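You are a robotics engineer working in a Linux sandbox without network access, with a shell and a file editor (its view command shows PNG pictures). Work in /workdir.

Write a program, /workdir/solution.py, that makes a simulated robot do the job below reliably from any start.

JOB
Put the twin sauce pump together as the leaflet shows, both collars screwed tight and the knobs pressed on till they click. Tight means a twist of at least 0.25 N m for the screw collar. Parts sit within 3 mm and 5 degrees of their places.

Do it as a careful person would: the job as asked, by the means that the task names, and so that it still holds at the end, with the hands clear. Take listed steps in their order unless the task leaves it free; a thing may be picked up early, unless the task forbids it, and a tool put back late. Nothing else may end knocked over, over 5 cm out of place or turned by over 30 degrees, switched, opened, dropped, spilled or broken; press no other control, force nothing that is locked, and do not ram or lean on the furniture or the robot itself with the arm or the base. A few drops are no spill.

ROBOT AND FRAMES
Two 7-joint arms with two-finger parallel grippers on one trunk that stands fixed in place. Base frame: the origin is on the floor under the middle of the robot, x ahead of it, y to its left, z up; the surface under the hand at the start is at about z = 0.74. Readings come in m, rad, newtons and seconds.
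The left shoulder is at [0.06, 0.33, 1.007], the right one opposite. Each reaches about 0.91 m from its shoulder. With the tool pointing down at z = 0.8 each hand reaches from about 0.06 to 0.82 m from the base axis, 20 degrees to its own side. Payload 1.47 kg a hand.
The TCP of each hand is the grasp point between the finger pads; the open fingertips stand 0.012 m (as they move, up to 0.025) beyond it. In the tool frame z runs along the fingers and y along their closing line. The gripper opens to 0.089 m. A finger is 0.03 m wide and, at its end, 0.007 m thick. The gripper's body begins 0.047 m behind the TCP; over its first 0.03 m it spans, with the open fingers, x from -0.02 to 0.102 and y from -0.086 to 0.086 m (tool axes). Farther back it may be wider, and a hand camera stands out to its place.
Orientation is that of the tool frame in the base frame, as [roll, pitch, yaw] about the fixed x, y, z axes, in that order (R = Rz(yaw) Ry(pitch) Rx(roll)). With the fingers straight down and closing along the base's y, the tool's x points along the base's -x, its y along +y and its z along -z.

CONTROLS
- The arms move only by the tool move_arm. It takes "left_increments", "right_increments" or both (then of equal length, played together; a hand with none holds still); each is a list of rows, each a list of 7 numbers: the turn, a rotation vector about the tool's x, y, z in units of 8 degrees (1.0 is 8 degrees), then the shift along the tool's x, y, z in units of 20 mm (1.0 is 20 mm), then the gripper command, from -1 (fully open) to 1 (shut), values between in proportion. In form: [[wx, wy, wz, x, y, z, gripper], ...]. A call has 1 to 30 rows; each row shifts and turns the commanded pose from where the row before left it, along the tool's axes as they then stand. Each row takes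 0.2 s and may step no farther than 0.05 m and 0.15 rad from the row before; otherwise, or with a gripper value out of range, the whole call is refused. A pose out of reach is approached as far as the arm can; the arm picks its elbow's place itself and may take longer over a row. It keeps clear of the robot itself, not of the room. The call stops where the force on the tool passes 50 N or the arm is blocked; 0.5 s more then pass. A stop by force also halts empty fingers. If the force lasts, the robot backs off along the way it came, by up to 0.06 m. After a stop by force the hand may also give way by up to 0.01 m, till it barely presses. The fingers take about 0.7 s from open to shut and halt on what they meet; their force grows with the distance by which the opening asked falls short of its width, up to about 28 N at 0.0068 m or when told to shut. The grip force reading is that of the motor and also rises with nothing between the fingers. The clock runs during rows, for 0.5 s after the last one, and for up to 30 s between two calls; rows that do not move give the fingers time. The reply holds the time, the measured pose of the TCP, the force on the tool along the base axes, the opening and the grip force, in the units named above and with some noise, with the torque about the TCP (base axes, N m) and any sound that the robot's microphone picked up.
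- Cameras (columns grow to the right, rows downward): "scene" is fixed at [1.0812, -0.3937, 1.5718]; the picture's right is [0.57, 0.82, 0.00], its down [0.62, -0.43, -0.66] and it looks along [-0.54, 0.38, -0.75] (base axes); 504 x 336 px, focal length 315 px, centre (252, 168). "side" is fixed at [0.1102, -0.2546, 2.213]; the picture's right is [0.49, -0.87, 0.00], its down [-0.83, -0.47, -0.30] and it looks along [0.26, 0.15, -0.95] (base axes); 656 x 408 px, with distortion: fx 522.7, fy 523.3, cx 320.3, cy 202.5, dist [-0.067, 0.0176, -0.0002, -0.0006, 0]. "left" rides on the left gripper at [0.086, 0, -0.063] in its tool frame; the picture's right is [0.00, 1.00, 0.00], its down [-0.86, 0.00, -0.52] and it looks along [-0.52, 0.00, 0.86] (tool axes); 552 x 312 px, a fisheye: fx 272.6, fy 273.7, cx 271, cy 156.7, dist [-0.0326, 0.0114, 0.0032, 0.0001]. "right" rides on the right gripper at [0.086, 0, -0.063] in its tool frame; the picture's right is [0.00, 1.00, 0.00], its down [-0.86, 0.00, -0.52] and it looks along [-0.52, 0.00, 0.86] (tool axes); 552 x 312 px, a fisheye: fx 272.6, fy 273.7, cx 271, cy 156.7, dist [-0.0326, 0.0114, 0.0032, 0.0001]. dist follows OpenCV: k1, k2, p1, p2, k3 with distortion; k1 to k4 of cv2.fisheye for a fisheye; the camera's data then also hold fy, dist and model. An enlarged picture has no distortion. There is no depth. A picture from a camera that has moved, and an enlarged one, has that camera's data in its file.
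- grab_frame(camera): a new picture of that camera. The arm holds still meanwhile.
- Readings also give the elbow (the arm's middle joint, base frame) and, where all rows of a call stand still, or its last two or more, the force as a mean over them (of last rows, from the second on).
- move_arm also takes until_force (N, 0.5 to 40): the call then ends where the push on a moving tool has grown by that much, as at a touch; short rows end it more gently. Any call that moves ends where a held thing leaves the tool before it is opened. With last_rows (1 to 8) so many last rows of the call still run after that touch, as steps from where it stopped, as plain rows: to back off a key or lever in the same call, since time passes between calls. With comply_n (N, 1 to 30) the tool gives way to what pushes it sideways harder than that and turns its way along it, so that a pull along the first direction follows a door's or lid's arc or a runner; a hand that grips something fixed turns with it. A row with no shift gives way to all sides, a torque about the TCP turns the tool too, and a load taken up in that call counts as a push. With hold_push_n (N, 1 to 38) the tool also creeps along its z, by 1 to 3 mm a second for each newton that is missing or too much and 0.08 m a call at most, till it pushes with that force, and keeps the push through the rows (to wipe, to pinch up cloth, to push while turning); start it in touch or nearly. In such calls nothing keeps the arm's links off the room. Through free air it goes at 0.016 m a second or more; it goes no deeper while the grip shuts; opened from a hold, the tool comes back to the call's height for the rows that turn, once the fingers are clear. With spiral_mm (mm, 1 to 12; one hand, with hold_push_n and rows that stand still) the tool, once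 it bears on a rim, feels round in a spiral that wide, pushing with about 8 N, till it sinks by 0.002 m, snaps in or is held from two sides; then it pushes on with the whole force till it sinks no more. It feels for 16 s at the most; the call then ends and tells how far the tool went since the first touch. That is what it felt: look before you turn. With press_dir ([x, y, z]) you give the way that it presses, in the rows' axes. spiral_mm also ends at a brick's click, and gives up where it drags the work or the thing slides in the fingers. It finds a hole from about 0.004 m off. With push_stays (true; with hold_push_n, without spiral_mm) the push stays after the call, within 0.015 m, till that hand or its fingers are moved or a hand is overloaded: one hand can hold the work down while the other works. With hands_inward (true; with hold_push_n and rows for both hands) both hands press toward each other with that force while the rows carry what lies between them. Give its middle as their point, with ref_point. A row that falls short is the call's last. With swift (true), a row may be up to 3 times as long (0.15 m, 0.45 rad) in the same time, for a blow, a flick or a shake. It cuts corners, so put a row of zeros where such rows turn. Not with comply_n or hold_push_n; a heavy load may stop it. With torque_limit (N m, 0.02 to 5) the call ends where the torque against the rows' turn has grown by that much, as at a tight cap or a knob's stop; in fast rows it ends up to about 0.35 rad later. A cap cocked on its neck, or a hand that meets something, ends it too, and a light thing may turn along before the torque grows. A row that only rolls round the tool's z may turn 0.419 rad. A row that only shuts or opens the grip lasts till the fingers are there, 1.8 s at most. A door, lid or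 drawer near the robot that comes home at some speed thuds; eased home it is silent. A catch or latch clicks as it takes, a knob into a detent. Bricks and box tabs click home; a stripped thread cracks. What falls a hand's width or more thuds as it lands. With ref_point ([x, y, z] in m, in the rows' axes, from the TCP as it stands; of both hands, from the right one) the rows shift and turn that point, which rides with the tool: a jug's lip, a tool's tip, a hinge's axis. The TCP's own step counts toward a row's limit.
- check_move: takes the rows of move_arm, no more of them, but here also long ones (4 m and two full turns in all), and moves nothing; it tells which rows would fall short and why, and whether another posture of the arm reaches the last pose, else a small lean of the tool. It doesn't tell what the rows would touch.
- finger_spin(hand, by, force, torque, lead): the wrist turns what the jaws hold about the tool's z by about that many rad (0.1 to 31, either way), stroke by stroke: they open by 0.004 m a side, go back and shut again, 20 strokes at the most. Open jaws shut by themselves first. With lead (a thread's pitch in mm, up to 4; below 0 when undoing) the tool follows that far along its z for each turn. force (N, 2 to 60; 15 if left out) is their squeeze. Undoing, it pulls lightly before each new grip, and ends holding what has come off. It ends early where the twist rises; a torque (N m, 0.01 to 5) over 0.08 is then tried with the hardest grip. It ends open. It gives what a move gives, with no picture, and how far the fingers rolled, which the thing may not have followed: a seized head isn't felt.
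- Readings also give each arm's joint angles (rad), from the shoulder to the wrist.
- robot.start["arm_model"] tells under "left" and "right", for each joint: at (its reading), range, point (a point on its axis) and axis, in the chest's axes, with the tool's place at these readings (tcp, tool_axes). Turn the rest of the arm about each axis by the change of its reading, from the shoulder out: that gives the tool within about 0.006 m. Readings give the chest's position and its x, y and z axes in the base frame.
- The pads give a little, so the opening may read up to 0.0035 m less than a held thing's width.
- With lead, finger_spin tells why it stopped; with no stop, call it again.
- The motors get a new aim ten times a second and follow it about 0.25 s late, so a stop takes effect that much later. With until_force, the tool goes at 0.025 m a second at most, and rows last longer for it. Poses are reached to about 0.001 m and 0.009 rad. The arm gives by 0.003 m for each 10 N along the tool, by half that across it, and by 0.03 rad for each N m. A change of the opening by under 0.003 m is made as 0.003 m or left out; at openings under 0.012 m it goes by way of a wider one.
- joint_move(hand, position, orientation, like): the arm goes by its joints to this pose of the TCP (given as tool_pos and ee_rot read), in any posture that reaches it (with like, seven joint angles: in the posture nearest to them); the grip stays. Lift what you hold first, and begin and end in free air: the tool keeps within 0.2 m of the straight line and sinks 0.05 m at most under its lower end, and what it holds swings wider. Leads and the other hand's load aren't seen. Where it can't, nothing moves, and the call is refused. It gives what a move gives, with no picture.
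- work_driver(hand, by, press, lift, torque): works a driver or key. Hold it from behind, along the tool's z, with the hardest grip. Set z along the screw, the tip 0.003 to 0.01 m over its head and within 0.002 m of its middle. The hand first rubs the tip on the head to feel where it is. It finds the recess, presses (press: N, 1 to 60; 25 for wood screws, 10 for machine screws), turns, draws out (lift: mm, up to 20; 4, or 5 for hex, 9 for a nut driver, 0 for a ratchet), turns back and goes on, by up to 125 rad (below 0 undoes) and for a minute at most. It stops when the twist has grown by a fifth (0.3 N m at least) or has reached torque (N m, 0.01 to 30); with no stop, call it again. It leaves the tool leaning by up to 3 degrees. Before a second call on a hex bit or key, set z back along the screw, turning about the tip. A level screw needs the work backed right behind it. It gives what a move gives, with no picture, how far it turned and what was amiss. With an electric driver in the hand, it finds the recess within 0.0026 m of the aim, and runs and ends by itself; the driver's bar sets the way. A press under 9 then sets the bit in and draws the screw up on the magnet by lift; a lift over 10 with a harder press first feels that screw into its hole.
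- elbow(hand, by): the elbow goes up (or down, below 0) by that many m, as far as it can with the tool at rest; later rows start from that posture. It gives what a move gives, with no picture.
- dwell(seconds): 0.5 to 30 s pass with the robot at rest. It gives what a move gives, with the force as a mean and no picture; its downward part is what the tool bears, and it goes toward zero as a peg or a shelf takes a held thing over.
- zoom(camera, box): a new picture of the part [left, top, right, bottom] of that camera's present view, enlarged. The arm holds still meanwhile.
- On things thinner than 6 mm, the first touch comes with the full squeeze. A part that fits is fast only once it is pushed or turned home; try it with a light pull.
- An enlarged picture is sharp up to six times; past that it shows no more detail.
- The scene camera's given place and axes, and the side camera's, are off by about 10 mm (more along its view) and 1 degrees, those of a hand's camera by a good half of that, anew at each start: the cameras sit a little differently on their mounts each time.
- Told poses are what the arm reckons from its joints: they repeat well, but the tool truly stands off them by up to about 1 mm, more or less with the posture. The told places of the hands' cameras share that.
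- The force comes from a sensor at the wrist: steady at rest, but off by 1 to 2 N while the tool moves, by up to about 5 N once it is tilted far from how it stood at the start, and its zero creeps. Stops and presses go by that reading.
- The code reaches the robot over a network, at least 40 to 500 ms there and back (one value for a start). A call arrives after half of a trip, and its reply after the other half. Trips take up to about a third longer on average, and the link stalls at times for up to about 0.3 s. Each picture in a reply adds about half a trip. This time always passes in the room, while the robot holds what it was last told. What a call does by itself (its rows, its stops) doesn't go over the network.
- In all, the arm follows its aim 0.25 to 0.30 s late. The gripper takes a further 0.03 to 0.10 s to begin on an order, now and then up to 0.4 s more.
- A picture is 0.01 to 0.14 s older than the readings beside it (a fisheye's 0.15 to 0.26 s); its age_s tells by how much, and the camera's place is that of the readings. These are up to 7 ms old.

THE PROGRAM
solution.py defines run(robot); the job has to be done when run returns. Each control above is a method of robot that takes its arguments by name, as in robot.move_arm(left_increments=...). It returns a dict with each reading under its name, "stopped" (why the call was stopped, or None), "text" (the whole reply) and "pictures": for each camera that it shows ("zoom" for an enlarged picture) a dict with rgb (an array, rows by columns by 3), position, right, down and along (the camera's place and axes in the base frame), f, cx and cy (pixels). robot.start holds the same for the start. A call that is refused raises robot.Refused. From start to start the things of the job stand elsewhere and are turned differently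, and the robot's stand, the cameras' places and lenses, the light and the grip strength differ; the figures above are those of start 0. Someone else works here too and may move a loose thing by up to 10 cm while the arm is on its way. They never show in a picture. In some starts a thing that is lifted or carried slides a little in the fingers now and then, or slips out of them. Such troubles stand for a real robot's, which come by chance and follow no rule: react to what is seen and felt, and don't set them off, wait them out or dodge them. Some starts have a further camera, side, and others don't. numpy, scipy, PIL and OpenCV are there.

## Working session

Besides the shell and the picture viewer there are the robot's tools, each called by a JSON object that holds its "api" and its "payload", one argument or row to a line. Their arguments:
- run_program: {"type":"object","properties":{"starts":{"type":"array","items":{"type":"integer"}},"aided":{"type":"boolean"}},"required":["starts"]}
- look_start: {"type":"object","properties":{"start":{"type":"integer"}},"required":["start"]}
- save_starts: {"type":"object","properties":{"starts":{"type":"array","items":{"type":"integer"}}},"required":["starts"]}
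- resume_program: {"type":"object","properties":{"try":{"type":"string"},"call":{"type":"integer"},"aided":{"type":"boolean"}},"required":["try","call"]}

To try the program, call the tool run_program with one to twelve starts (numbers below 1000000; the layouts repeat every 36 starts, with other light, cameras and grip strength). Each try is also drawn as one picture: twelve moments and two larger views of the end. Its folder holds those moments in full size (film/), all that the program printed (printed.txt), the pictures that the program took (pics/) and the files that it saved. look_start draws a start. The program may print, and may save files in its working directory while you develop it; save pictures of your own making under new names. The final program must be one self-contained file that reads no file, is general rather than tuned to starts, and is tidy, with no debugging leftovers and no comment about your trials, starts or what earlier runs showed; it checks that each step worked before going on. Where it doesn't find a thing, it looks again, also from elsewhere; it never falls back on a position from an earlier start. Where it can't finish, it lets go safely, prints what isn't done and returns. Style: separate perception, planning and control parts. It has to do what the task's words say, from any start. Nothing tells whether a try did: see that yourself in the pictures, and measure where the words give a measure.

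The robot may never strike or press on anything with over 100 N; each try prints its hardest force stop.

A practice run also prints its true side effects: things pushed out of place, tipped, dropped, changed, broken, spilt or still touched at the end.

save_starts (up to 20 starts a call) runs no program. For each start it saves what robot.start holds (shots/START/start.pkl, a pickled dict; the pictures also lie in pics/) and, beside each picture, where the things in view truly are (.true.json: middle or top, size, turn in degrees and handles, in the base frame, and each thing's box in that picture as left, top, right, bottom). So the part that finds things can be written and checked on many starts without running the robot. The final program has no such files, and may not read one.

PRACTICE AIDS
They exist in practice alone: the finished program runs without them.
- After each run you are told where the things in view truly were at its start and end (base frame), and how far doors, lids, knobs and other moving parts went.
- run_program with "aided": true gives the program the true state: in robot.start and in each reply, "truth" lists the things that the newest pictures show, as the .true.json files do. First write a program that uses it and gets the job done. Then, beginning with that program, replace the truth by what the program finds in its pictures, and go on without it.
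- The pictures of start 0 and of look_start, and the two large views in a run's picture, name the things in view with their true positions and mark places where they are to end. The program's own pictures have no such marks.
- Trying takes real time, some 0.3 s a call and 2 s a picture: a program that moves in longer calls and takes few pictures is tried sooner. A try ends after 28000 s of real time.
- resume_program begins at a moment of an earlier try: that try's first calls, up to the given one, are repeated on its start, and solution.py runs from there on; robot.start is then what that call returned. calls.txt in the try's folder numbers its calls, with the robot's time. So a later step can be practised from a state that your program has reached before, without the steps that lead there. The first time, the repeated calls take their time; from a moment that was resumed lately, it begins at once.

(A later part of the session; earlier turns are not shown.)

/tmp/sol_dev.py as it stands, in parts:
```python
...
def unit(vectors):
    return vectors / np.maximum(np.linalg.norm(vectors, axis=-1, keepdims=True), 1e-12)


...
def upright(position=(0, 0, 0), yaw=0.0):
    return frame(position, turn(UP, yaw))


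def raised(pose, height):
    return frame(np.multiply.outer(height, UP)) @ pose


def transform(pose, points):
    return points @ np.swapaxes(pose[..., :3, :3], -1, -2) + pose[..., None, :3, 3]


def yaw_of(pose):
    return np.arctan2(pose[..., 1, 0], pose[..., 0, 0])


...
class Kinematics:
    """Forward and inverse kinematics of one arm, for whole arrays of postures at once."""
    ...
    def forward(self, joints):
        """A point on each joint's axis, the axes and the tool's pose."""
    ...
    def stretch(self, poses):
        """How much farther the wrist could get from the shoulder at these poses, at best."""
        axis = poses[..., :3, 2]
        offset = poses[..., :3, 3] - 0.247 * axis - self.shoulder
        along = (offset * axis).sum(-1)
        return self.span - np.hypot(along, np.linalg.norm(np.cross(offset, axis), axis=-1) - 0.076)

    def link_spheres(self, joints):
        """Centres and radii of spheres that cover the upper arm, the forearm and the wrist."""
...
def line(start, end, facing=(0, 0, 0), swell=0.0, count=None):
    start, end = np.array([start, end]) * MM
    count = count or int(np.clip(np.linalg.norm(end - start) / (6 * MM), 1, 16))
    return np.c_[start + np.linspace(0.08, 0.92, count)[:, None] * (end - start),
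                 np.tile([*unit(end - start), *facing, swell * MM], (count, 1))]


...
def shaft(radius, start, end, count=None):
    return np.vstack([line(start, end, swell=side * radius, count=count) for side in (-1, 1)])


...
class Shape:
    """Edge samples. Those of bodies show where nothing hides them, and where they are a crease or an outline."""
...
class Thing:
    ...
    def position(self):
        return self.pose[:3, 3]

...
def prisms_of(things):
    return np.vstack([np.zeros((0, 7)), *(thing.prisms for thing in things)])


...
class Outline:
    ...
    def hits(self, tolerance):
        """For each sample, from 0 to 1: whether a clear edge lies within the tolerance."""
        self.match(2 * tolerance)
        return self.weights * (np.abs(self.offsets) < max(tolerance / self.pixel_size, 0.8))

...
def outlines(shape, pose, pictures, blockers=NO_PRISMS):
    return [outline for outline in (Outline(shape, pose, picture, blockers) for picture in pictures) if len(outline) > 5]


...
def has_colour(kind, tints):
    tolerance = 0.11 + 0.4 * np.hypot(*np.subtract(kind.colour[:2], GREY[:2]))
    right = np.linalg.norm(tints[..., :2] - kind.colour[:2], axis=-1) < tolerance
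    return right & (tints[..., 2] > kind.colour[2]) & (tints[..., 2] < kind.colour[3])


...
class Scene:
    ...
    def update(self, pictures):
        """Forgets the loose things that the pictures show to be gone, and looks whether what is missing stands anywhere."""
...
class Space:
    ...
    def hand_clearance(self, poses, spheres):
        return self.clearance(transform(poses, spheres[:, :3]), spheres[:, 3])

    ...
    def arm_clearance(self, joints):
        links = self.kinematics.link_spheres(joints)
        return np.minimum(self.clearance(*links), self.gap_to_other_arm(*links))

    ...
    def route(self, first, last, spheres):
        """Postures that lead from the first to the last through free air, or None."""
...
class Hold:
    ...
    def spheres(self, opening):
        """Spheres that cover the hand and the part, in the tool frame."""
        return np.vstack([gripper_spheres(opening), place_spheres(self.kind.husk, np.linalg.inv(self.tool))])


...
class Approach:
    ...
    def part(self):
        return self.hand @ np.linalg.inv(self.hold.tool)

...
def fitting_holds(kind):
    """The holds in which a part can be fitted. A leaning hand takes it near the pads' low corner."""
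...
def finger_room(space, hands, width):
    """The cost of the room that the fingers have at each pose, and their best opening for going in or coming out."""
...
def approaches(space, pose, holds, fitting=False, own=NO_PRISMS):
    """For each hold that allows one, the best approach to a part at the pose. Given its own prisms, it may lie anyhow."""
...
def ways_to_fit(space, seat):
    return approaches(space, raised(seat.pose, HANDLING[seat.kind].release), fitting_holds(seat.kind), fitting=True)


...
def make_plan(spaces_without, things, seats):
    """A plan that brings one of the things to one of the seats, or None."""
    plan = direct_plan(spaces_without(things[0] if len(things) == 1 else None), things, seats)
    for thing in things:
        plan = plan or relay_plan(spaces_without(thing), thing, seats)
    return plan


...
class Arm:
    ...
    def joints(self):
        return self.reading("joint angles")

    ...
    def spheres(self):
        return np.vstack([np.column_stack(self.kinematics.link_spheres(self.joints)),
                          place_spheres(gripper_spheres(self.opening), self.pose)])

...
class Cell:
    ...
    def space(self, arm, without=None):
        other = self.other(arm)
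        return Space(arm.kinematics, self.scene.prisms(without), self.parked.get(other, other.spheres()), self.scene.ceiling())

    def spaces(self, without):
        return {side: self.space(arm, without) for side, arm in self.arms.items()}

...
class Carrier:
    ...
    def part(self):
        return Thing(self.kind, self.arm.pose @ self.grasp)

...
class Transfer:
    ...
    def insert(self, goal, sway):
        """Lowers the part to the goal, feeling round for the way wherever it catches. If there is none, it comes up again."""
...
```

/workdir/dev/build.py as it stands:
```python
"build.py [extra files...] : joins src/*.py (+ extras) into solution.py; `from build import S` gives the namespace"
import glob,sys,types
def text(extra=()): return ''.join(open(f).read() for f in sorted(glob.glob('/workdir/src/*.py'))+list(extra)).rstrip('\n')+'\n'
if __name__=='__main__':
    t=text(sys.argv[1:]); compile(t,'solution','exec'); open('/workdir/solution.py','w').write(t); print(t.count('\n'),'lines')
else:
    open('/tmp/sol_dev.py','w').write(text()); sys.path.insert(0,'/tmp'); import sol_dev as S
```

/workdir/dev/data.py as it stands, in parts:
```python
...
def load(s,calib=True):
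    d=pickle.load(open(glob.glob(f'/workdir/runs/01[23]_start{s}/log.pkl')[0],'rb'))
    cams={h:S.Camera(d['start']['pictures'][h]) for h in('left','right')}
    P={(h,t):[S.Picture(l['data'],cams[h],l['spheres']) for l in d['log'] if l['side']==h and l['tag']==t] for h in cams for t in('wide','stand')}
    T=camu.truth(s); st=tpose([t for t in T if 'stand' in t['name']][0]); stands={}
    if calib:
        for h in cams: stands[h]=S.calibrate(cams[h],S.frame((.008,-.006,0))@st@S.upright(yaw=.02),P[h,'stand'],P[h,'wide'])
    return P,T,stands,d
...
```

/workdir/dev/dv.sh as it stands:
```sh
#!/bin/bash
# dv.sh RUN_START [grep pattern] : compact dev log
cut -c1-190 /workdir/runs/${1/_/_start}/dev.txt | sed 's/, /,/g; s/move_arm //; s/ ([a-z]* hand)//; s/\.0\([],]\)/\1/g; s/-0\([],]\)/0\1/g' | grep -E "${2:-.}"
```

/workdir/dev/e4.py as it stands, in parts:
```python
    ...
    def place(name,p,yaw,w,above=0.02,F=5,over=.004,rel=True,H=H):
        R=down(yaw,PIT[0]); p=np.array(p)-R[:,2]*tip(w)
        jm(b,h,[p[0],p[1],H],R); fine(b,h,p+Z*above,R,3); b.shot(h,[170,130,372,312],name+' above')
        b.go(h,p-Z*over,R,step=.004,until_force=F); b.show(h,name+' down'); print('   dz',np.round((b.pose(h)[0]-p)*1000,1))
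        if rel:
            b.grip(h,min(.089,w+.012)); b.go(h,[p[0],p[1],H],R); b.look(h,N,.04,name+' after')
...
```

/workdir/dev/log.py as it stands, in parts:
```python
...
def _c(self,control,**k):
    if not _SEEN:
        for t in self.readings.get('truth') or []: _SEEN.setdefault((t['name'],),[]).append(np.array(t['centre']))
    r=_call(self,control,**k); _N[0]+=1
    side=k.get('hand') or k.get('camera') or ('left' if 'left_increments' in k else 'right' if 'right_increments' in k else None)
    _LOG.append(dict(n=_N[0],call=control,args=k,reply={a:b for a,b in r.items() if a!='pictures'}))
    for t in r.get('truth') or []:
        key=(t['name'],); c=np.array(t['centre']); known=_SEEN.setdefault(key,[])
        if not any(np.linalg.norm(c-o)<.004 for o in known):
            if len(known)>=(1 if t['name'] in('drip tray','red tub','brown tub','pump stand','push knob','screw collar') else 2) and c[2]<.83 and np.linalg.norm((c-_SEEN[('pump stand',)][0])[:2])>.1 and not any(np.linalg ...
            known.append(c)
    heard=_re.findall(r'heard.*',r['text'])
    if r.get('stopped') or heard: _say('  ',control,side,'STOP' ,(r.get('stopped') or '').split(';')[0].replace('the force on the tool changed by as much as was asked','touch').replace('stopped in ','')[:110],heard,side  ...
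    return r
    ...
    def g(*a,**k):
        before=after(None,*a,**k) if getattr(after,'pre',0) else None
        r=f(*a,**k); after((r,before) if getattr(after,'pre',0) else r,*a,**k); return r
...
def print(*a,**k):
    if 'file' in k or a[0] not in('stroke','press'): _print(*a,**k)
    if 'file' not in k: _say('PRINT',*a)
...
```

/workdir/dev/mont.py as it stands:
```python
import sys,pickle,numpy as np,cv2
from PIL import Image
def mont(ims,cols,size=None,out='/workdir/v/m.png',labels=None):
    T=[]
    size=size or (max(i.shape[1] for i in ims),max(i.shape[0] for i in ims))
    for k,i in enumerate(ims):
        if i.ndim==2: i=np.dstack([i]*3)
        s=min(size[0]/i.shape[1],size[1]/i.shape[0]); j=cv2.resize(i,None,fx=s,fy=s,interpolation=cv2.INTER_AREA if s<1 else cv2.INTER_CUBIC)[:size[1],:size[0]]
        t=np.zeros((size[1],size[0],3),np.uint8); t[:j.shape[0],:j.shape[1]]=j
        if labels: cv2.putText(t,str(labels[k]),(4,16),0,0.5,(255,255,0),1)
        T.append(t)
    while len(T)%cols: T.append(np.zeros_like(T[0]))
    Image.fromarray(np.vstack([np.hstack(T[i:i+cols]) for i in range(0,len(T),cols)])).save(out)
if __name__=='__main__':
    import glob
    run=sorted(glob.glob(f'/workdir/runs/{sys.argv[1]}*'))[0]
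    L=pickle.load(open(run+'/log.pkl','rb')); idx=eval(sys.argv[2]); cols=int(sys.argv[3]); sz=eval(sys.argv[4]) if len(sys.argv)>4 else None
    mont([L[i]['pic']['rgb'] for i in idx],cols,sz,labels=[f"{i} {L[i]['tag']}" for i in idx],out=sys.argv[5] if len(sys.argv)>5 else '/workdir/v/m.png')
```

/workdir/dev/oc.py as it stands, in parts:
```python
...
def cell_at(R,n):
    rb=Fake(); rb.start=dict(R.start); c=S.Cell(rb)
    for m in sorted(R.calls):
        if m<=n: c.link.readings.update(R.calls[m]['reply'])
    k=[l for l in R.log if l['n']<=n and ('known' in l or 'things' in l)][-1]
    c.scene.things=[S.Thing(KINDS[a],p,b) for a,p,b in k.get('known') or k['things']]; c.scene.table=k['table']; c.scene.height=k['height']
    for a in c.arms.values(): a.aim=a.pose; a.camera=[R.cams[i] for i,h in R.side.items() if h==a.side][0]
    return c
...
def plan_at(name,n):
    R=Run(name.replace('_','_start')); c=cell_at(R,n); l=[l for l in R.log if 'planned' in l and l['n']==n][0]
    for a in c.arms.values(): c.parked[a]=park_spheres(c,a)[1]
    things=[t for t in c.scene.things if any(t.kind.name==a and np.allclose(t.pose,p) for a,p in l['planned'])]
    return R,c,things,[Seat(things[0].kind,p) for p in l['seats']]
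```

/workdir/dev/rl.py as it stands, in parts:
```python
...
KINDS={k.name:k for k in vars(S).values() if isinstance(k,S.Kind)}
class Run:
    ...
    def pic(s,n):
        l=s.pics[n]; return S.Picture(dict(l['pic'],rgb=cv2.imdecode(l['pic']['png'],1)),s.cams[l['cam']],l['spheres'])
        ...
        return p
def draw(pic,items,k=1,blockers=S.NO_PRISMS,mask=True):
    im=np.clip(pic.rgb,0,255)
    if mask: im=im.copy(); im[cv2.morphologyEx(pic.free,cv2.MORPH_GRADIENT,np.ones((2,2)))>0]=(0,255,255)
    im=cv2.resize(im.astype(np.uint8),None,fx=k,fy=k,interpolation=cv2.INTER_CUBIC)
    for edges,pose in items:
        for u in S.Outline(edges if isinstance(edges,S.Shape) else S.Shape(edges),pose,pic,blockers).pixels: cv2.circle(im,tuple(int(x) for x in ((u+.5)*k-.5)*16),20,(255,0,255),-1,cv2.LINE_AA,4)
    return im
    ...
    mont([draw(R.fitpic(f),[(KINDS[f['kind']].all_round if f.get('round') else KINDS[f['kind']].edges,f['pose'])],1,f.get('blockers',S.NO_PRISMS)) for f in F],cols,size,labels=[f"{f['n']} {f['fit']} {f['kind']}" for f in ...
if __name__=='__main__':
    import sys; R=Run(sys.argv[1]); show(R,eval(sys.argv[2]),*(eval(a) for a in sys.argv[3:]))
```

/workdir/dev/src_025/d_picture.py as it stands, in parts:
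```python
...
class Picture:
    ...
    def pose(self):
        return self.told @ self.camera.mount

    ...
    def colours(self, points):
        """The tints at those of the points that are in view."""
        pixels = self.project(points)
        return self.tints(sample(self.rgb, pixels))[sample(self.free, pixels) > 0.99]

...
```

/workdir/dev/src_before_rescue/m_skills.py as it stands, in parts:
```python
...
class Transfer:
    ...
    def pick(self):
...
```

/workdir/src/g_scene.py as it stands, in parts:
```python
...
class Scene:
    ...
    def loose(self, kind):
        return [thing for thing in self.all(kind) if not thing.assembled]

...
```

View /workdir/v/m.png

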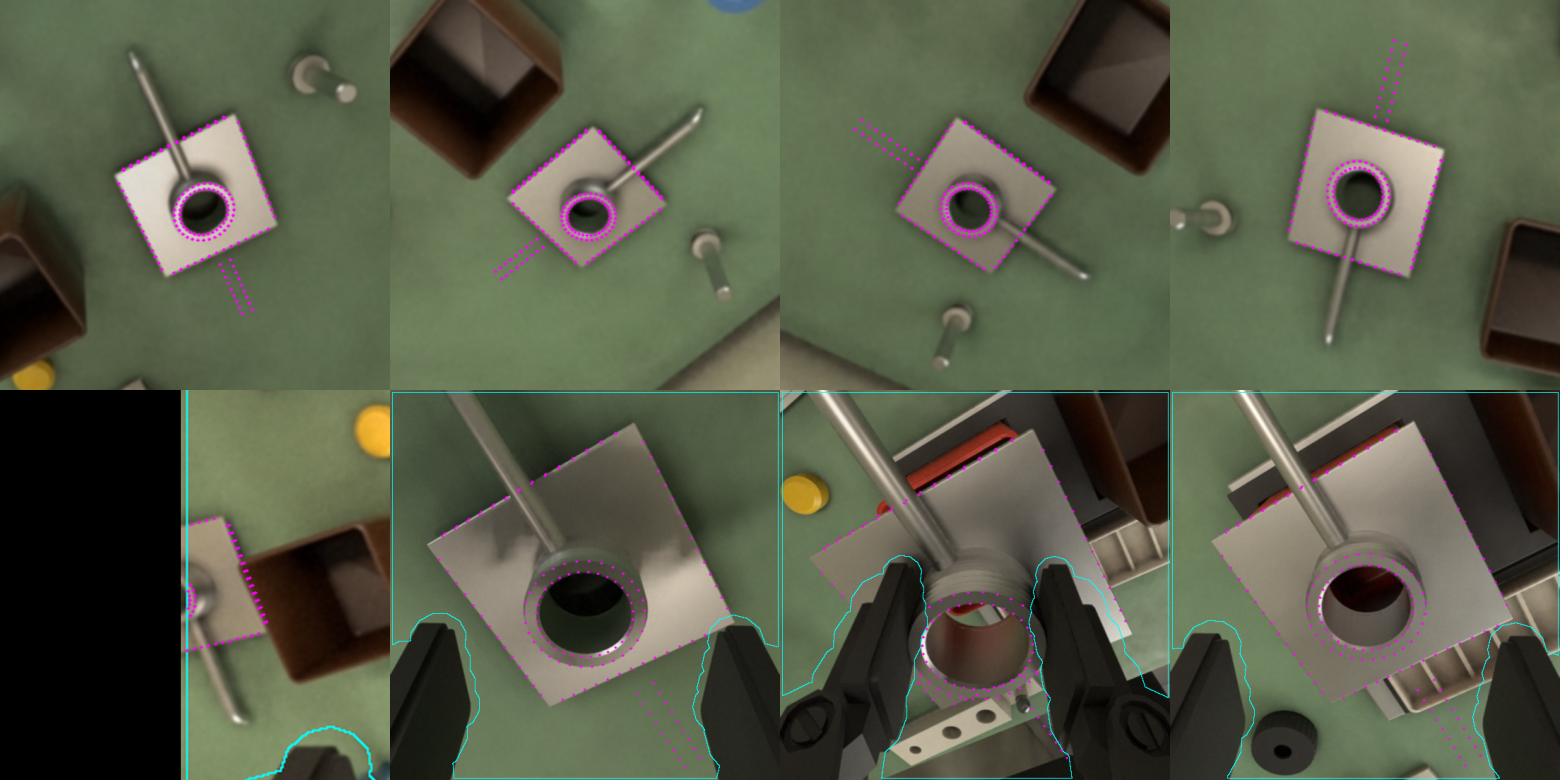

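```bash
cd /workdir/dev; export OMP_NUM_THREADS=1 OPENBLAS_NUM_THREADS=1; cat ../src/d_picture.py | sed -n 55,122p; cat > sp.py <<'E'
"spout direction margins"
from rl import *
from multiprocessing import Pool
import sys
SP=S.Shape(S.shaft(4,(0,-22,16.5),(0,-108,16.5),count=16)); SK=S.line((0,-48,17),(0,-108,17),count=16)
def meas(pose,P,b):
    out=[]
    for k in range(4):
        q=pose@S.upright(yaw=k*np.pi/2); O=S.outlines(SP,q,P,b); h=np.concatenate([o.hits(.001) for o in O]+[[]]); t=np.vstack([p.colours(S.transform(q,SK[:,:3])) for p in P])
        out.append((h.sum()/max(len(h),1),len(h),S.has_colour(S.LID,t).sum()/max(len(t),8)))
    return np.array(out)
def job(d):
    R=Run(d.split('/')[-2]); out=[]; nm=d.split('/')[-2][1:].replace('start',''); u=[l for l in R.log if 'things' in l]
    if not u: return out
    u=u[0]; P=[R.pic(n) for n in u['pics']]; b=S.prisms_of([S.Thing(KINDS[a],p) for a,p,_ in u['things'] if a in('stand','leaflet','red tub','brown tub','rack','drip tray')])
    for a,p,_ in u['things']:
        if a=='lid': out.append(('far',nm,0,meas(p,P,b)))
    for f in R.fits:
        if f['kind']=='lid' and not f.get('round') and f['fit'] in('confirm','seated','held') and f.get('ok',True) and not f.get('assembled'): out.append((f['fit'],nm,f['n'],meas(f['pose'],[R.pic(f['n'])],f.get('blockers',S.NO_PRISMS))))
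    return out
if __name__=='__main__':
    with Pool(2) as pool: O=sum(pool.map(job,sorted(glob.glob('/workdir/runs/02[56]_start*/log.pkl')),1),[])
    pickle.dump(O,open('/tmp/sp.pkl','wb'))
    for w in('far','confirm','held','seated'):
        L=[o for o in O if o[0]==w]; A=np.array([o[3] for o in L]); pc=lambda a:np.percentile(a,[0,5,50,95,100]).round(2)
        print(w,len(L),'edge own',pc(A[:,0,0]),'other',pc(A[:,1:,0].max(1)),'n own',pc(A[:,0,1]),'\n   colour own',pc(A[:,0,2]),'other',pc(A[:,1:,2].max(1)))
E
python3 sp.py
```

```text
        local = (points - pose[:3, 3]) @ pose[:3, :3]
        if self.fisheye:
            return self.camera.pixels(local) - 0.5
        return self.centre - 0.5 + self.focal * local[..., :2] / np.maximum(local[..., 2:], 1e-3)

    def table_colour(self):
        green = greenness(self.rgb) * self.free
        return np.median(self.rgb[green >= 0.6 * np.percentile(green[green >= 0], 90)], 0)

    def tints(self, rgb):
        """Log red to green, log blue to green and log brightness, against the table's."""
        red, green, blue = np.moveaxis(np.log((rgb + 10) / (self.table_colour + 10)), -1, 0)
        return np.stack([red - green, blue - green, green], -1)

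    def colours(self, points):
        """The tints at those of the points that are in view."""
        pixels = self.project(points)
        return self.tints(sample(self.rgb, pixels))[sample(self.free, pixels) > 0.99]

    def edges(self, blur):
        if blur not in self.edge_fields:
            self.edge_fields[blur] = edge_field(self.rgb, blur) * self.free[..., None]
        return self.edge_fields[blur]

    def mask_robot(self):
        self.edge_fields = {}
        self.free = np.zeros(self.rgb.shape[:2], np.float32)
        self.free[3:-3, 3:-3] = 1
        for *centre, radius in self.robot_spheres:
            ray = centre - self.eye
            if ray @ self.pose[:3, 2] > 1.5 * radius:
                outline = self.project(centre + (radius + 2 * MM) * ring_round(ray, 12))
                cv2.fillConvexPoly(self.free, np.round(outline).astype(np.int32), 0)


def sample(image, pixels):
    """The image's values at an array of pixel positions; zero outside it."""
    flat = np.asarray(pixels, np.float32).reshape(-1, pixels.shape[-2], 2)
    return cv2.remap(image, flat, None, cv2.INTER_LINEAR).reshape(pixels.shape[:-1] + image.shape[2:])


def edge_field(rgb, blur):
    """Two channels that hold each edge's doubled direction, of length near 1 at any clear edge."""
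    smooth = np.log(cv2.GaussianBlur(rgb, (0, 0), blur) + 25)
    gx, gy = (cv2.Sobel(smooth, -1, *order, scale=blur / 8) for order in ((1, 0), (0, 1)))
    xx, yy, xy = ((a * b) @ np.ones(3, np.float32) for a, b in ((gx, gx), (gy, gy), (gx, gy)))
    return np.dstack([xx - yy, 2 * xy]) / (xx + yy + 0.07 ** 2)[..., None]


def greenness(rgb):
    return (rgb[..., 1] - np.maximum(rgb[..., 0], rgb[..., 2])) / (rgb[..., 1] + 10)


def find_table(pictures, height):
    """The least and greatest x and y of the green table top, as far as the pictures show it."""
    xs, ys = np.arange(0.1, 1.2, 4 * MM), np.arange(-0.9, 0.9, 4 * MM)
    grid = np.stack(np.meshgrid(xs, ys, [height], indexing="ij"), -1)[:, :, 0]
    green = np.zeros(grid.shape[:2], bool)
    for picture in pictures:
        pixels = picture.project(grid)
        level = greenness(sample(picture.rgb, pixels)) * (sample(picture.free, pixels) > 0.99)
        green |= level > 0.6 * np.percentile(level[level > 0], 75)
    green = cv2.morphologyEx(green.astype(np.uint8), cv2.MORPH_OPEN, np.ones((3, 3))) > 0
    rows, columns = green.sum(1) > 60, green.sum(0) > 40
    return np.array([[xs[rows].min(), ys[columns].min()], [xs[rows].max(), ys[columns].max()]])


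far 44 edge own [0.01 0.1  0.37 0.83 0.91] other [0.01 0.01 0.04 0.19 0.28] n own [128.  128.  134.5 188.4 224. ] 
   colour own [0.   0.87 0.94 1.   1.  ] other [0.   0.   0.   0.29 1.  ]
confirm 44 edge own [0.02 0.39 0.73 0.92 0.94] other [0.   0.   0.01 0.14 0.49] n own [27. 32. 32. 32. 32.] 
   colour own [0.   0.83 0.94 1.   1.  ] other [0. 0. 0. 0. 1.]
held 40 edge own [0.29 0.37 0.69 0.91 0.94] other [0.01 0.03 0.31 0.5  0.57] n own [10.   15.75 32.   32.   32.  ] 
   colour own [0.12 0.12 1.   1.   1.  ] other [0.   0.   0.5  0.94 1.  ]
seated 40 edge own [0.12 0.4  0.66 0.91 0.97] other [0.   0.02 0.1  0.35 0.64] n own [29. 32. 32. 32. 32.] 
   colour own [0.06 0.55 0.94 1.   1.  ] other [0.   0.   0.   0.58 1.  ]
```

```bash
cd /workdir/dev; python3 - <<'E'
import pickle,numpy as np
O=pickle.load(open('/tmp/sp.pkl','rb'))
for w in('far','confirm','seated'):
    L=sorted((round(float(o[3][0,[0,2]].sum()-o[3][1:,[0,2]].sum(1).max()),2),o[1],o[2]) for o in O if o[0]==w); print(w,L[:4])
E
./dv.sh 026_30 "PLAN|Trouble|update|confirm lid" | cut -c1-200 | tail -12; for r in 21 27 33; do ./dv.sh 026_$r | grep -B3 refused | cut -c1-150; echo; done
```

```text
far [(-1.26, '26_21', 0), (0.83, '26_28', 0), (0.84, '26_24', 0), (0.88, '25_20', 0)]
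confirm [(-1.47, '26_21', 146), (0.59, '26_33', 144), (1.19, '25_10', 145), (1.28, '26_32', 184)]
seated [(-1.46, '26_21', 159), (0.73, '26_27', 263), (0.76, '25_20', 182), (1.09, '25_18', 182)]
[173] PLAN lid left w42 lean 10 cost 0.2/0.0 open 60/60 lift 0.14/0.05 clock 363.9
[180] confirm lid True d[-0.4,-0.6,0] r[0,0,-0.5] sup 0.81
[193] PLAN none lid
[193] PRINT Trouble: there is no way to bring the lid to its place
[207] update leaflet[759,25] rack[442,243] rack[434,-165] barrel[564,334] barrel[474,-411] collar[533,-309] collar[519,226] knob[606,253] knob[605,-325] ball[434,-165] ball[442,24
[244] update leaflet[759,25] rack[442,243] rack[434,-165] barrel[564,334] barrel[474,-411] collar[533,-309] collar[517,226] knob[605,253] knob[605,-325] ball[434,-166] ball[441,24
[282] update leaflet[759,25] rack[442,243] rack[434,-165] barrel[564,334] barrel[474,-411] collar[533,-309] collar[517,226] knob[605,253] knob[605,-324] ball[434,-165] ball[441,24
[295] PLAN none lid
[295] PRINT Trouble: there is no way to bring the lid to its place
[309] update leaflet[759,25] rack[442,243] rack[434,-165] barrel[564,335] barrel[474,-411] collar[533,-309] collar[519,226] knob[606,253] knob[605,-324] ball[434,-165] ball[442,24
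[321] PLAN none lid
[321] PRINT Trouble: there is no way to bring the lid to its place
[289] PLAN spring left w21 lean 10 cost 0.1/0.0 open 39/39 lift 0.11/0.07 clock 629.2
[293] confirm barrel True d[0.1,0.1,0] r[0,0,0] sup 1.00
[297] confirm spring True d[0.7,-0.5,0] r[0,0,0] sup 0.86
[301] PRINT Trouble: joint_move was refused: it found no way there; nothing moved

[375] PLAN spring left w21 lean 10 cost 0.1/0.0 open 39/39 lift 0.11/0.07 clock 751.1
[379] confirm barrel True d[-0.8,-0.7,0] r[0,0,0] sup 0.96
[383] confirm spring True d[0.5,0,0] r[0,0,0] sup 0.71
[387] PRINT Trouble: joint_move was refused: it found no way there; nothing moved
--
[421] PLAN spring left w21 lean 10 cost 0.1/0.0 open 39/39 lift 0.11/0.07 clock 829.0
[424] confirm barrel True d[-0.1,0.1,0] r[0,0,0] sup 0.94
[428] confirm spring True d[-0.1,0.4,0] r[0,0,0] sup 0.76
[432] PRINT Trouble: joint_move was refused: it found no way there; nothing moved
--
[465] PLAN spring left w21 lean 10 cost 0.1/0.0 open 39/39 lift 0.11/0.07 clock 915.8
[468] confirm barrel True d[-0.1,-0.1,0] r[0,0,0] sup 0.97
[472] confirm spring True d[-0.5,0.5,0] r[0,0,0] sup 0.79
[476] PRINT Trouble: joint_move was refused: it found no way there; nothing moved
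--
[510] PLAN spring left w21 lean 10 cost 0.1/0.0 open 39/39 lift 0.11/0.07 clock 1003.4
[513] confirm barrel True d[0.3,-0.1,0] r[0,0,0] sup 0.96
[517] confirm spring True d[-0.6,0,0] r[0,0,0] sup 0.75
[521] PRINT Trouble: joint_move was refused: it found no way there; nothing moved

[200] PLAN barrel left w37 lean 20 cost 0.1/0.0 open 55/55 lift 0.14/0.14 clock 424.3
[204] confirm lid True d[-0.3,0.2,0] r[0,0,0.2] sup 0.76
[208] confirm barrel True d[0.8,-0.3,0] r[0,0,0] sup 0.77
[212] PRINT Trouble: joint_move was refused: it found no way there; nothing moved
--
[244] PLAN barrel left w37 lean 20 cost 0.1/0.0 open 55/55 lift 0.14/0.14 clock 508.1
[247] confirm lid True d[0,-0.2,0] r[0,0,0] sup 0.79
[251] confirm barrel True d[0.5,-0.2,0] r[0,0,0] sup 0.75
[255] PRINT Trouble: joint_move was refused: it found no way there; nothing moved
```

```bash
cd /workdir/dev; export OMP_NUM_THREADS=1 OPENBLAS_NUM_THREADS=1; grep -n -i -B2 -A2 "refus" ../runs/026_start27/calls.txt | head -20 | cut -c1-300;  sed -n 384,392p ../runs/026_start27/calls.txt | cut -c1-250; cat > /tmp/a.py <<'E'
import sys; sys.path.insert(0,'/workdir/dev')
from oc import *
np.set_printoptions(suppress=True,linewidth=200)
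for nm,pn,n in(('026_21',289,301),('026_27',375,387),('026_33',200,212)):
    R,c,things,seats=plan_at(nm,pn); l=S.make_plan(c.spaces,things,seats).legs[0]
    c2=cell_at(R,n); a=c2.arms[l.side]; print(nm,'from',a.joints.round(2),a.pose[:3,3].round(3),'to',l.place.hover.round(2),a.kinematics.forward(l.place.hover)[2][:3,3].round(3))
    print('   calls',[(m,R.calls[m]['call']) for m in range(pn+1,n+6)])
    c.scene.things=[t for t in c.scene.things if np.linalg.norm(t.position-l.pick.part[:3,3])>.005]
    sph=l.pick.hold.spheres(l.pick.hold.width); r=c.space(a if 0 else c.arms[l.side]).route(a.joints,l.place.hover,sph); print('   route',np.round(r,2),[a.kinematics.forward(j)[2][:3,3].round(3) for j in r])
E
python3 /tmp/a.py
```

```text
384 766.2 s move_arm
385 768.9 s move_arm
386 770.1 s move_arm
387 772.7 s move_arm
388 773.7 s joint_move
389 774.8 s dwell
390 774.9 s zoom
391 776.0 s move_arm
392 782.6 s move_arm
026_21 from [-1.39 -0.3   1.47  2.25  0.28  1.12  2.69] [0.453 0.283 0.896] to [ 0.56  0.69 -0.    1.07 -0.09  1.22  0.53] [ 0.656 -0.02   0.977]
   calls [(290, 'joint_move'), (291, 'joint_move'), (292, 'dwell'), (293, 'zoom'), (294, 'joint_move'), (295, 'move_arm'), (296, 'move_arm'), (297, 'zoom'), (298, 'move_arm'), (299, 'move_arm'), (300, 'move_arm'), (301, 'move_arm'), (302, 'joint_move'), (303, 'dwell'), (304, 'zoom'), (305, 'move_arm'), (306, 'move_arm')]
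   route [[ 0.56  0.69 -0.    1.07 -0.09  1.22  0.53]] [array([ 0.656, -0.02 ,  0.977])]
026_27 from [-1.5  -0.29  1.44  2.28  0.16  0.99  1.93] [0.473 0.361 0.897] to [ 0.47  0.69  0.    1.07 -0.13  1.26  0.8 ] [0.683 0.044 0.978]
   calls [(376, 'joint_move'), (377, 'joint_move'), (378, 'dwell'), (379, 'zoom'), (380, 'joint_move'), (381, 'move_arm'), (382, 'move_arm'), (383, 'zoom'), (384, 'move_arm'), (385, 'move_arm'), (386, 'move_arm'), (387, 'move_arm'), (388, 'joint_move'), (389, 'dwell'), (390, 'zoom'), (391, 'move_arm'), (392, 'move_arm')]
   route [[ 0.47  0.69  0.    1.07 -0.13  1.26  0.8 ]] [array([0.683, 0.044, 0.978])]
026_33 from [-1.44 -0.3   1.41  1.95  0.14  1.56  2.68] [0.443 0.309 0.998] to [ 0.52  0.62 -0.    1.08 -0.05  1.09  0.15] [ 0.688 -0.019  1.039]
   calls [(201, 'joint_move'), (202, 'joint_move'), (203, 'dwell'), (204, 'zoom'), (205, 'joint_move'), (206, 'move_arm'), (207, 'move_arm'), (208, 'zoom'), (209, 'move_arm'), (210, 'move_arm'), (211, 'move_arm'), (212, 'move_arm'), (213, 'joint_move'), (214, 'dwell'), (215, 'zoom'), (216, 'move_arm'), (217, 'move_arm')]
   route [[ 0.52  0.62 -0.    1.08 -0.05  1.09  0.15]] [array([ 0.688, -0.019,  1.039])]
```

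```bash
cd /workdir/dev; export OMP_NUM_THREADS=1 OPENBLAS_NUM_THREADS=1; cat > jm.py <<'E'
"joint_move path metrics"
from oc import *
np.set_printoptions(suppress=True,linewidth=200)
def met(K,a,b):
    J=np.linspace(a,b,40); T=K.forward(J)[2]; P=T[:,:3,3]; d=S.unit(P[-1]-P[0]); t=np.clip((P-P[0])@d,0,np.linalg.norm(P[-1]-P[0]))
    return np.array([np.linalg.norm(P-np.linspace(P[0],P[-1],40),axis=1).max(),np.linalg.norm(P-P[0]-t[:,None]*d,axis=1).max(),P[[0,-1],2].min()-P[:,2].min(),np.abs(b-a).max(),np.arccos(-T[:,2,2]).max()-np.arccos(-T[[0,-1],2,2]).max()])
M=[]
for d in sorted(glob.glob('/workdir/runs/026_start*/log.pkl')):
    D=pickle.load(open(d,'rb')); rd=dict(D['start']); K={h:S.Kinematics(D['start'],h) for h in('left','right')}
    for l in D['log']:
        if 'call' not in l: continue
        if l['call']=='joint_move':
            h=l['args']['hand']; a=np.array(rd[h+'_joint angles']); b=np.array(l['args']['like']); e=np.array(l['reply'][h+'_joint angles'])
            M.append(np.r_[met(K[h],a,b),rd[h+'_finger_force']>8,np.abs(e-b).max(),l['reply']['clock']-rd['clock']])
        rd.update(l['reply'])
M=np.array(M)
for held in(0,1):
    m=M[M[:,5]==held]; print(held,len(m)); print(np.percentile(m,[50,90,99,100],axis=0).round(3))
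K=S.Kinematics(Run('026_start21').start,'left')
for a,b in(([-1.39,-0.3,1.47,2.25,0.28,1.12,2.69],[0.56,0.69,0,1.07,-0.09,1.22,0.53]),([-1.5,-0.29,1.44,2.28,0.16,0.99,1.93],[0.47,0.69,0,1.07,-0.13,1.26,0.8]),([-1.44,-0.3,1.41,1.95,0.14,1.56,2.68],[0.52,0.62,0,1.08,-0.05,1.09,0.15])): print(met(K,np.array(a),np.array(b)).round(3))
m=M[M[:,5]==1]; print(m[np.argsort(-m[:,4])[:8]].round(3))
E
python3 jm.py
```

```text
0 1147
[[ 0.023  0.019  0.     1.446    nan  0.     0.023  3.4  ]
 [ 0.093  0.089  0.     3.24     nan  0.     0.063  6.8  ]
 [ 0.128  0.119  0.016  4.783    nan  0.     0.184 32.908]
 [ 0.159  0.138  0.041  5.375    nan  0.     0.347 35.4  ]]
1 249
[[0.021 0.02  0.    1.325   nan 1.    0.017 2.6  ]
 [0.062 0.06  0.    3.112   nan 1.    0.051 4.52 ]
 [0.113 0.109 0.004 3.961   nan 1.    0.07  5.6  ]
 [0.132 0.124 0.011 5.25    nan 1.    0.123 6.7  ]]
[0.128 0.122 0.    2.16  0.096]
[0.123 0.118 0.    1.97  0.066]
[0.116 0.115 0.    2.53  0.   ]
[[0.132 0.124 0.    1.737 0.206 1.    0.012 3.1  ]
 [0.097 0.086 0.    1.667 0.193 1.    0.018 3.3  ]
 [0.071 0.071 0.    1.325 0.12  1.    0.004 2.4  ]
 [0.12  0.119 0.    2.054 0.097 1.    0.002 3.4  ]
 [0.118 0.113 0.    1.919 0.063 1.    0.007 3.5  ]
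 [0.024 0.024 0.011 2.291 0.049 1.    0.003 3.5  ]
 [0.021 0.021 0.005 3.134 0.03  1.    0.07  4.5  ]
 [0.098 0.097 0.    2.108 0.022 1.    0.011 3.7  ]]/workdir/dev/jm.py:6: RuntimeWarning: invalid value encountered in arccos
  return np.array([np.linalg.norm(P-np.linspace(P[0],P[-1],40),axis=1).max(),np.linalg.norm(P-P[0]-t[:,None]*d,axis=1).max(),P[[0,-1],2].min()-P[:,2].min(),np.abs(b-a).max(),np.arccos(-T[:,2,2]).max()-np.arccos(-T[[0,-1],2,2]).max()])
```

```bash
cd /workdir/dev; export OMP_NUM_THREADS=1 OPENBLAS_NUM_THREADS=1; cat > /tmp/a.py <<'E'
import sys; sys.path.insert(0,'/workdir/dev')
from oc import *
np.set_printoptions(suppress=True,linewidth=200)
for nm,pn,n in(('026_21',289,301),('026_27',375,387),('026_33',200,212)):
    R,c,things,seats=plan_at(nm,pn); l=S.make_plan(c.spaces,things,seats).legs[0]
    c2=cell_at(R,n); a=c2.arms[l.side]; c.scene.things=[t for t in c.scene.things if np.linalg.norm(t.position-l.pick.part[:3,3])>.005]
    sph=l.pick.hold.spheres(l.pick.hold.width); J=np.linspace(a.joints,l.place.hover,9); sp=c.space(c.arms[l.side]); T=a.kinematics.forward(J)[2]
    print(nm,'wall',c.scene.table[1,1].round(3),'\n',T[:,:3,3].T.round(3),'\n hand',sp.hand_clearance(T,sph).round(3),'\n arm',sp.arm_clearance(J).round(3),'\n tilt',np.degrees(np.arccos(-T[:,2,2])).round())
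    print(' next',[ (m,np.round(R.calls[m]['args'].get('like',0),2)) for m in range(n-8,n+40) if R.calls[m]['call']=='joint_move'][:3])
R=Run('026_start27')
for m in range(522,575):
    if R.calls[m]['call']=='joint_move' and m>555: print(m,np.round(R.calls[m]['args']['like'],2),R.calls[m]['reply']['left_finger_force'])
E
python3 /tmp/a.py; ./dv.sh 026_27 "PLAN spring"; ./dv.sh 026_21 "PLAN spring";./dv.sh 026_33 "PLAN barrel"
```

```text
026_21 wall 0.48 
 [[ 0.453  0.497  0.531  0.561  0.591  0.62   0.642  0.655  0.656]
 [ 0.283  0.235  0.2    0.173  0.149  0.12   0.083  0.037 -0.02 ]
 [ 0.896  0.961  1.014  1.047  1.057  1.047  1.025  0.998  0.977]] 
 hand [0.091 0.16  0.168 0.18  0.194 0.164 0.123 0.08  0.053] 
 arm [0.116 0.096 0.064 0.043 0.037 0.048 0.076 0.118 0.145] 
 tilt [10.  3.  8. 13. 16. 15. 13.  9. 10.]
 next [(294, array([-1.39, -0.33,  1.46,  2.25,  0.3 ,  1.12,  2.67])), (302, array([-1.39, -0.33,  1.46,  2.25,  0.3 ,  1.12,  2.67])), (310, array([-1.21, -0.88,  0.89,  2.15,  0.64,  1.63,  2.64]))]
026_27 wall 0.484 
 [[0.473 0.523 0.559 0.59  0.619 0.646 0.668 0.681 0.683]
 [0.362 0.314 0.278 0.249 0.222 0.191 0.153 0.104 0.044]
 [0.897 0.961 1.011 1.042 1.051 1.042 1.021 0.997 0.978]] 
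 hand [0.036 0.067 0.092 0.115 0.143 0.164 0.122 0.079 0.053] 
 arm [0.069 0.082 0.059 0.037 0.028 0.037 0.062 0.102 0.141] 
 tilt [10.  4.  8. 12. 14. 13. 11.  8. 10.]
 next [(380, array([-1.51, -0.33,  1.45,  2.28,  0.2 ,  0.99,  1.89])), (388, array([-1.51, -0.33,  1.45,  2.28,  0.2 ,  0.99,  1.89])), (397, array([-1.25, -0.66,  0.87,  2.12,  0.49,  1.49,  2.6 ]))]
026_33 wall 0.484 
 [[ 0.443  0.485  0.522  0.56   0.598  0.634  0.665  0.684  0.688]
 [ 0.309  0.279  0.253  0.228  0.2    0.163  0.115  0.055 -0.019]
 [ 0.998  1.048  1.087  1.11   1.115  1.105  1.085  1.06   1.039]] 
 hand [0.112 0.126 0.125 0.135 0.164 0.164 0.117 0.068 0.041] 
 arm [0.111 0.097 0.066 0.045 0.038 0.047 0.071 0.11  0.142] 
 tilt [20.  9.  2.  8. 13. 16. 17. 17. 20.]
 next [(205, array([-1.44, -0.3 ,  1.41,  1.95,  0.15,  1.57,  2.68])), (213, array([-1.44, -0.3 ,  1.41,  1.95,  0.15,  1.57,  2.68])), (221, array([-0.97, -0.72,  0.73,  2.22,  0.46,  1.5 ,  2.74]))]
558 [-1.48 -0.33  1.42  2.29  0.2   0.97  1.79] 0.0
566 [ 0.47  0.69  0.    1.07 -0.13  1.26  0.8 ] 27.8
574 [ 0.53  0.55  0.    1.26 -0.    1.33  0.88] 0.0
[352] PLAN spring right w21 lean 0 cost 0.0/0.0 open 39/39 lift 0.11/0.07 clock 714.0
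[375] PLAN spring left w21 lean 10 cost 0.1/0.0 open 39/39 lift 0.11/0.07 clock 751.1
[421] PLAN spring left w21 lean 10 cost 0.1/0.0 open 39/39 lift 0.11/0.07 clock 829.0
[465] PLAN spring left w21 lean 10 cost 0.1/0.0 open 39/39 lift 0.11/0.07 clock 915.8
[510] PLAN spring left w21 lean 10 cost 0.1/0.0 open 39/39 lift 0.11/0.07 clock 1003.4
[554] PLAN spring left w21 lean 10 cost 0.1/0.0 open 39/39 lift 0.11/0.07 clock 1091.1
[265] PLAN spring right w21 lean 0 cost 0.0/0.0 open 39/39 lift 0.11/0.07 clock 585.3
[289] PLAN spring left w21 lean 10 cost 0.1/0.0 open 39/39 lift 0.11/0.07 clock 629.2
[333] PLAN spring left w21 lean 10 cost 0.1/0.0 open 39/39 lift 0.11/0.07 clock 719.5
[179] PLAN barrel right w37 lean 10 cost 0.0/0.0 open 55/55 lift 0.14/0.14 clock 381.2
[200] PLAN barrel left w37 lean 20 cost 0.1/0.0 open 55/55 lift 0.14/0.14 clock 424.3
[244] PLAN barrel left w37 lean 20 cost 0.1/0.0 open 55/55 lift 0.14/0.14 clock 508.1
[287] PLAN barrel left w37 lean 20 cost 0.1/0.0 open 55/55 lift 0.14/0.14 clock 608.8
```

```bash
cd /workdir/dev; export OMP_NUM_THREADS=1 OPENBLAS_NUM_THREADS=1; cat > /tmp/a.py <<'E'
import sys; sys.path.insert(0,'/workdir/dev')
from oc import *
np.set_printoptions(suppress=True,linewidth=200); M=[]
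for d in sorted(glob.glob('/workdir/runs/026_start*/log.pkl')):
    D=pickle.load(open(d,'rb')); rd=dict(D['start']); K=S.Kinematics(D['start'],'left'); wall=[l for l in D['log'] if 'things' in l][0]['table'][1,1]
    for l in D['log']:
        if 'call' not in l: continue
        if l['call']=='joint_move' and l['args']['hand']=='left':
            a=np.array(rd['left_joint angles']); b=np.array(l['args']['like']); c,r=K.link_spheres(np.linspace(a,b,30)); g=(wall-c[...,1]-r)*1000
            M.append((g.min(),g[0].min(),g[-1].min(),g.min(0).argmin(),rd['left_finger_force']>8,l['reply']['clock']-rd['clock'],np.abs(b-a).max(),int(d.split('start')[1][:2]),l['n']))
        rd.update(l['reply'])
M=np.array(M); m=M[M[:,0]<M[:,1:3].min(1)-3]; print(len(M),len(m)); print(m[np.argsort(m[:,0])[:22]].round(1)); print(np.sort(M[:,2])[:20].round())
E
python3 /tmp/a.py
```

```text
672 140
[[ 12.3  18.1  77.4   3.    0.    2.3   1.2  33.    2. ]
 [ 13.2  24.6  73.3   3.    0.    2.4   1.1  21.    2. ]
 [ 21.1  93.3  87.    9.    0.    3.2   1.9  27.  176. ]
 [ 22.5  95.5  89.1   9.    0.    3.1   1.9  27.  213. ]
 [ 25.8  95.   97.4   9.    0.    4.8   3.6  27.  181. ]
 [ 26.6 113.5  97.5   9.    0.    3.8   2.6  27.  226. ]
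 [ 27.8  96.8 115.2   9.    0.    4.    2.4  27.  221. ]
 [ 27.9  96.1 100.    9.    0.    4.8   3.5  27.  218. ]
 [ 29.   50.7  73.3   3.    0.    2.1   0.9  26.    2. ]
 [ 29.2  66.8 141.3   3.    1.    3.5   1.9  27.  566. ]
 [ 29.8 141.7  72.2   3.    0.    3.4   2.   27.  380. ]
 [ 29.8  44.6  81.    3.    0.    2.1   0.9  28.    2. ]
 [ 29.9 141.4  71.3   3.    0.    3.4   2.   27.  425. ]
 [ 29.9 141.1  70.4   3.    0.    3.4   2.   27.  514. ]
 [ 30.4  92.8 102.2   3.    0.    8.5   2.   27.  192. ]
 [ 30.9 141.4  70.9   3.    0.    3.4   2.   27.  558. ]
 [ 31.3 100.5  94.8   3.    0.    3.    2.   27.  189. ]
 [ 31.3 140.7  72.4   3.    0.    3.5   1.9  27.  469. ]
 [ 34.   96.4 107.    3.    0.    8.5   2.   27.  229. ]
 [ 37.4  49.7  77.3   3.    0.    2.3   1.2  32.    3. ]
 [ 37.6  70.  125.2   3.    0.    4.    2.5  26.    3. ]
 [ 37.7 141.  109.1   3.    0.    4.4   2.5  33.  205. ]]
[28. 49. 49. 50. 52. 52. 53. 53. 53. 54. 55. 55. 55. 55. 56. 56. 56. 56. 56. 57.]
```

```bash
cd /workdir/dev; export OMP_NUM_THREADS=1 OPENBLAS_NUM_THREADS=1; cat > /tmp/a.py <<'E'
import sys; sys.path.insert(0,'/workdir/dev')
from oc import *
np.set_printoptions(suppress=True,linewidth=200)
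R,c,things,seats=plan_at('026_30',193); th=things[0]; print(th.position.round(3),np.degrees(S.yaw_of(th.pose)),[s.pose[:3,3].round(3) for s in seats],c.scene.table,[(t.kind.name,t.position[:2].round(3)) for t in c.scene.things if np.linalg.norm(t.position-th.position)<.25])
x=c.spaces(th)['right']; H=S.fitting_holds(S.LID); P=S.approaches(x,th.pose,H); W=S.ways_to_fit(x,seats[0]); print(len(P),len(W))
hands=np.array([th.pose@h.tool for h in H]); st=x.kinematics.stretch(hands); st2=x.kinematics.stretch(S.raised(hands,.135)); room=S.finger_room(x,hands,.042)[0]
print((st.reshape(-1,7)*1000).round(),(st2.reshape(-1,7)*1000).round().max(1),np.isfinite(room).reshape(-1,7).sum(1))
print([H.index(h)//7 for h in P],[H.index(h)%7 for h in P],[H.index(h) for h in W])
E
python3 /tmp/a.py
```

```text
[ 0.805 -0.352  0.739] 53.59319603848179 [array([ 0.641, -0.017,  0.841])] [[ 0.36  -0.536]
 [ 1.012  0.584]] [('lid', array([ 0.805, -0.352])), ('knob', array([ 0.605, -0.325])), ('plunger', array([ 0.641, -0.416])), ('spring', array([ 0.678, -0.29 ]))]
30 95
[[ -21.  -57.  -96. -138. -178.   13.   45.]
 [ -21.   13.   45.   74.   97.  -57.  -96.]
 [ -21.  -40.  -62.  -87. -113.   -4.   11.]
 [ -21.  -49.  -81. -115. -149.    5.   30.]
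 [ -21.  -62. -107. -153. -197.   18.   55.]
 [ -21.  -64. -111. -160. -206.   20.   60.]
 [ -21.   -4.   11.   24.   32.  -40.  -62.]
 [ -21.    5.   30.   52.   69.  -49.  -81.]
 [ -21.   18.   55.   89.  115.  -62. -107.]
 [ -21.   20.   60.   96.  122.  -64. -111.]
 [ -21.  -63. -109. -156. -201.   19.   58.]
 [ -21.  -57.  -96. -137. -177.   12.   45.]
 [ -21.  -46.  -75. -106. -136.    2.   24.]
 [ -21.  -33.  -48.  -65.  -84.  -11.   -4.]
 [ -21.  -18.  -18.  -20.  -25.  -26.  -34.]
 [ -21.   19.   58.   93.  120.  -63. -109.]
 [ -21.   12.   45.   74.   98.  -57.  -96.]
 [ -21.    2.   24.   43.   57.  -46.  -75.]
 [ -21.  -11.   -4.    1.    3.  -33.  -48.]
 [ -21.  -26.  -34.  -44.  -56.  -18.  -18.]] [ 34.  98.  -2.  18.  45.  50.  28.  67. 118. 128.  45.  31.   9. -19. -33. 121.  96.  52.  -5. -34.] [7 7 7 7 7 7 7 7 7 7 7 7 6 6 7 7 7 7 7 7]
[0, 1, 1, 1, 3, 4, 5, 6, 6, 7, 7, 7, 8, 8, 8, 9, 9, 9, 10, 11, 12, 15, 15, 15, 16, 16, 16, 17, 17, 17] [6, 2, 3, 4, 6, 6, 6, 3, 4, 2, 3, 4, 2, 3, 4, 2, 3, 4, 6, 6, 6, 2, 3, 4, 2, 3, 4, 2, 3, 4] [0, 1, 2, 3, 4, 7, 12, 13, 14, 15, 16, 17, 18, 19, 21, 22, 23, 24, 25, 26, 28, 29, 30, 31, 32, 35, 36, 37, 38, 39, 42, 43, 47, 48, 49, 50, 54, 55, 56, 61, 62, 63, 68, 69, 70, 71, 72, 73, 74, 77, 78, 79, 80, 81, 84, 85, 86, 87, 88, 89, 91, 92, 93, 94, 95, 96, 97, 98, 99, 100, 103, 104, 105, 110, 111, 112, 117, 118, 119, 120, 124, 125, 126, 127, 128, 129, 131, 132, 133, 134, 135, 136, 137, 138, 139]
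```

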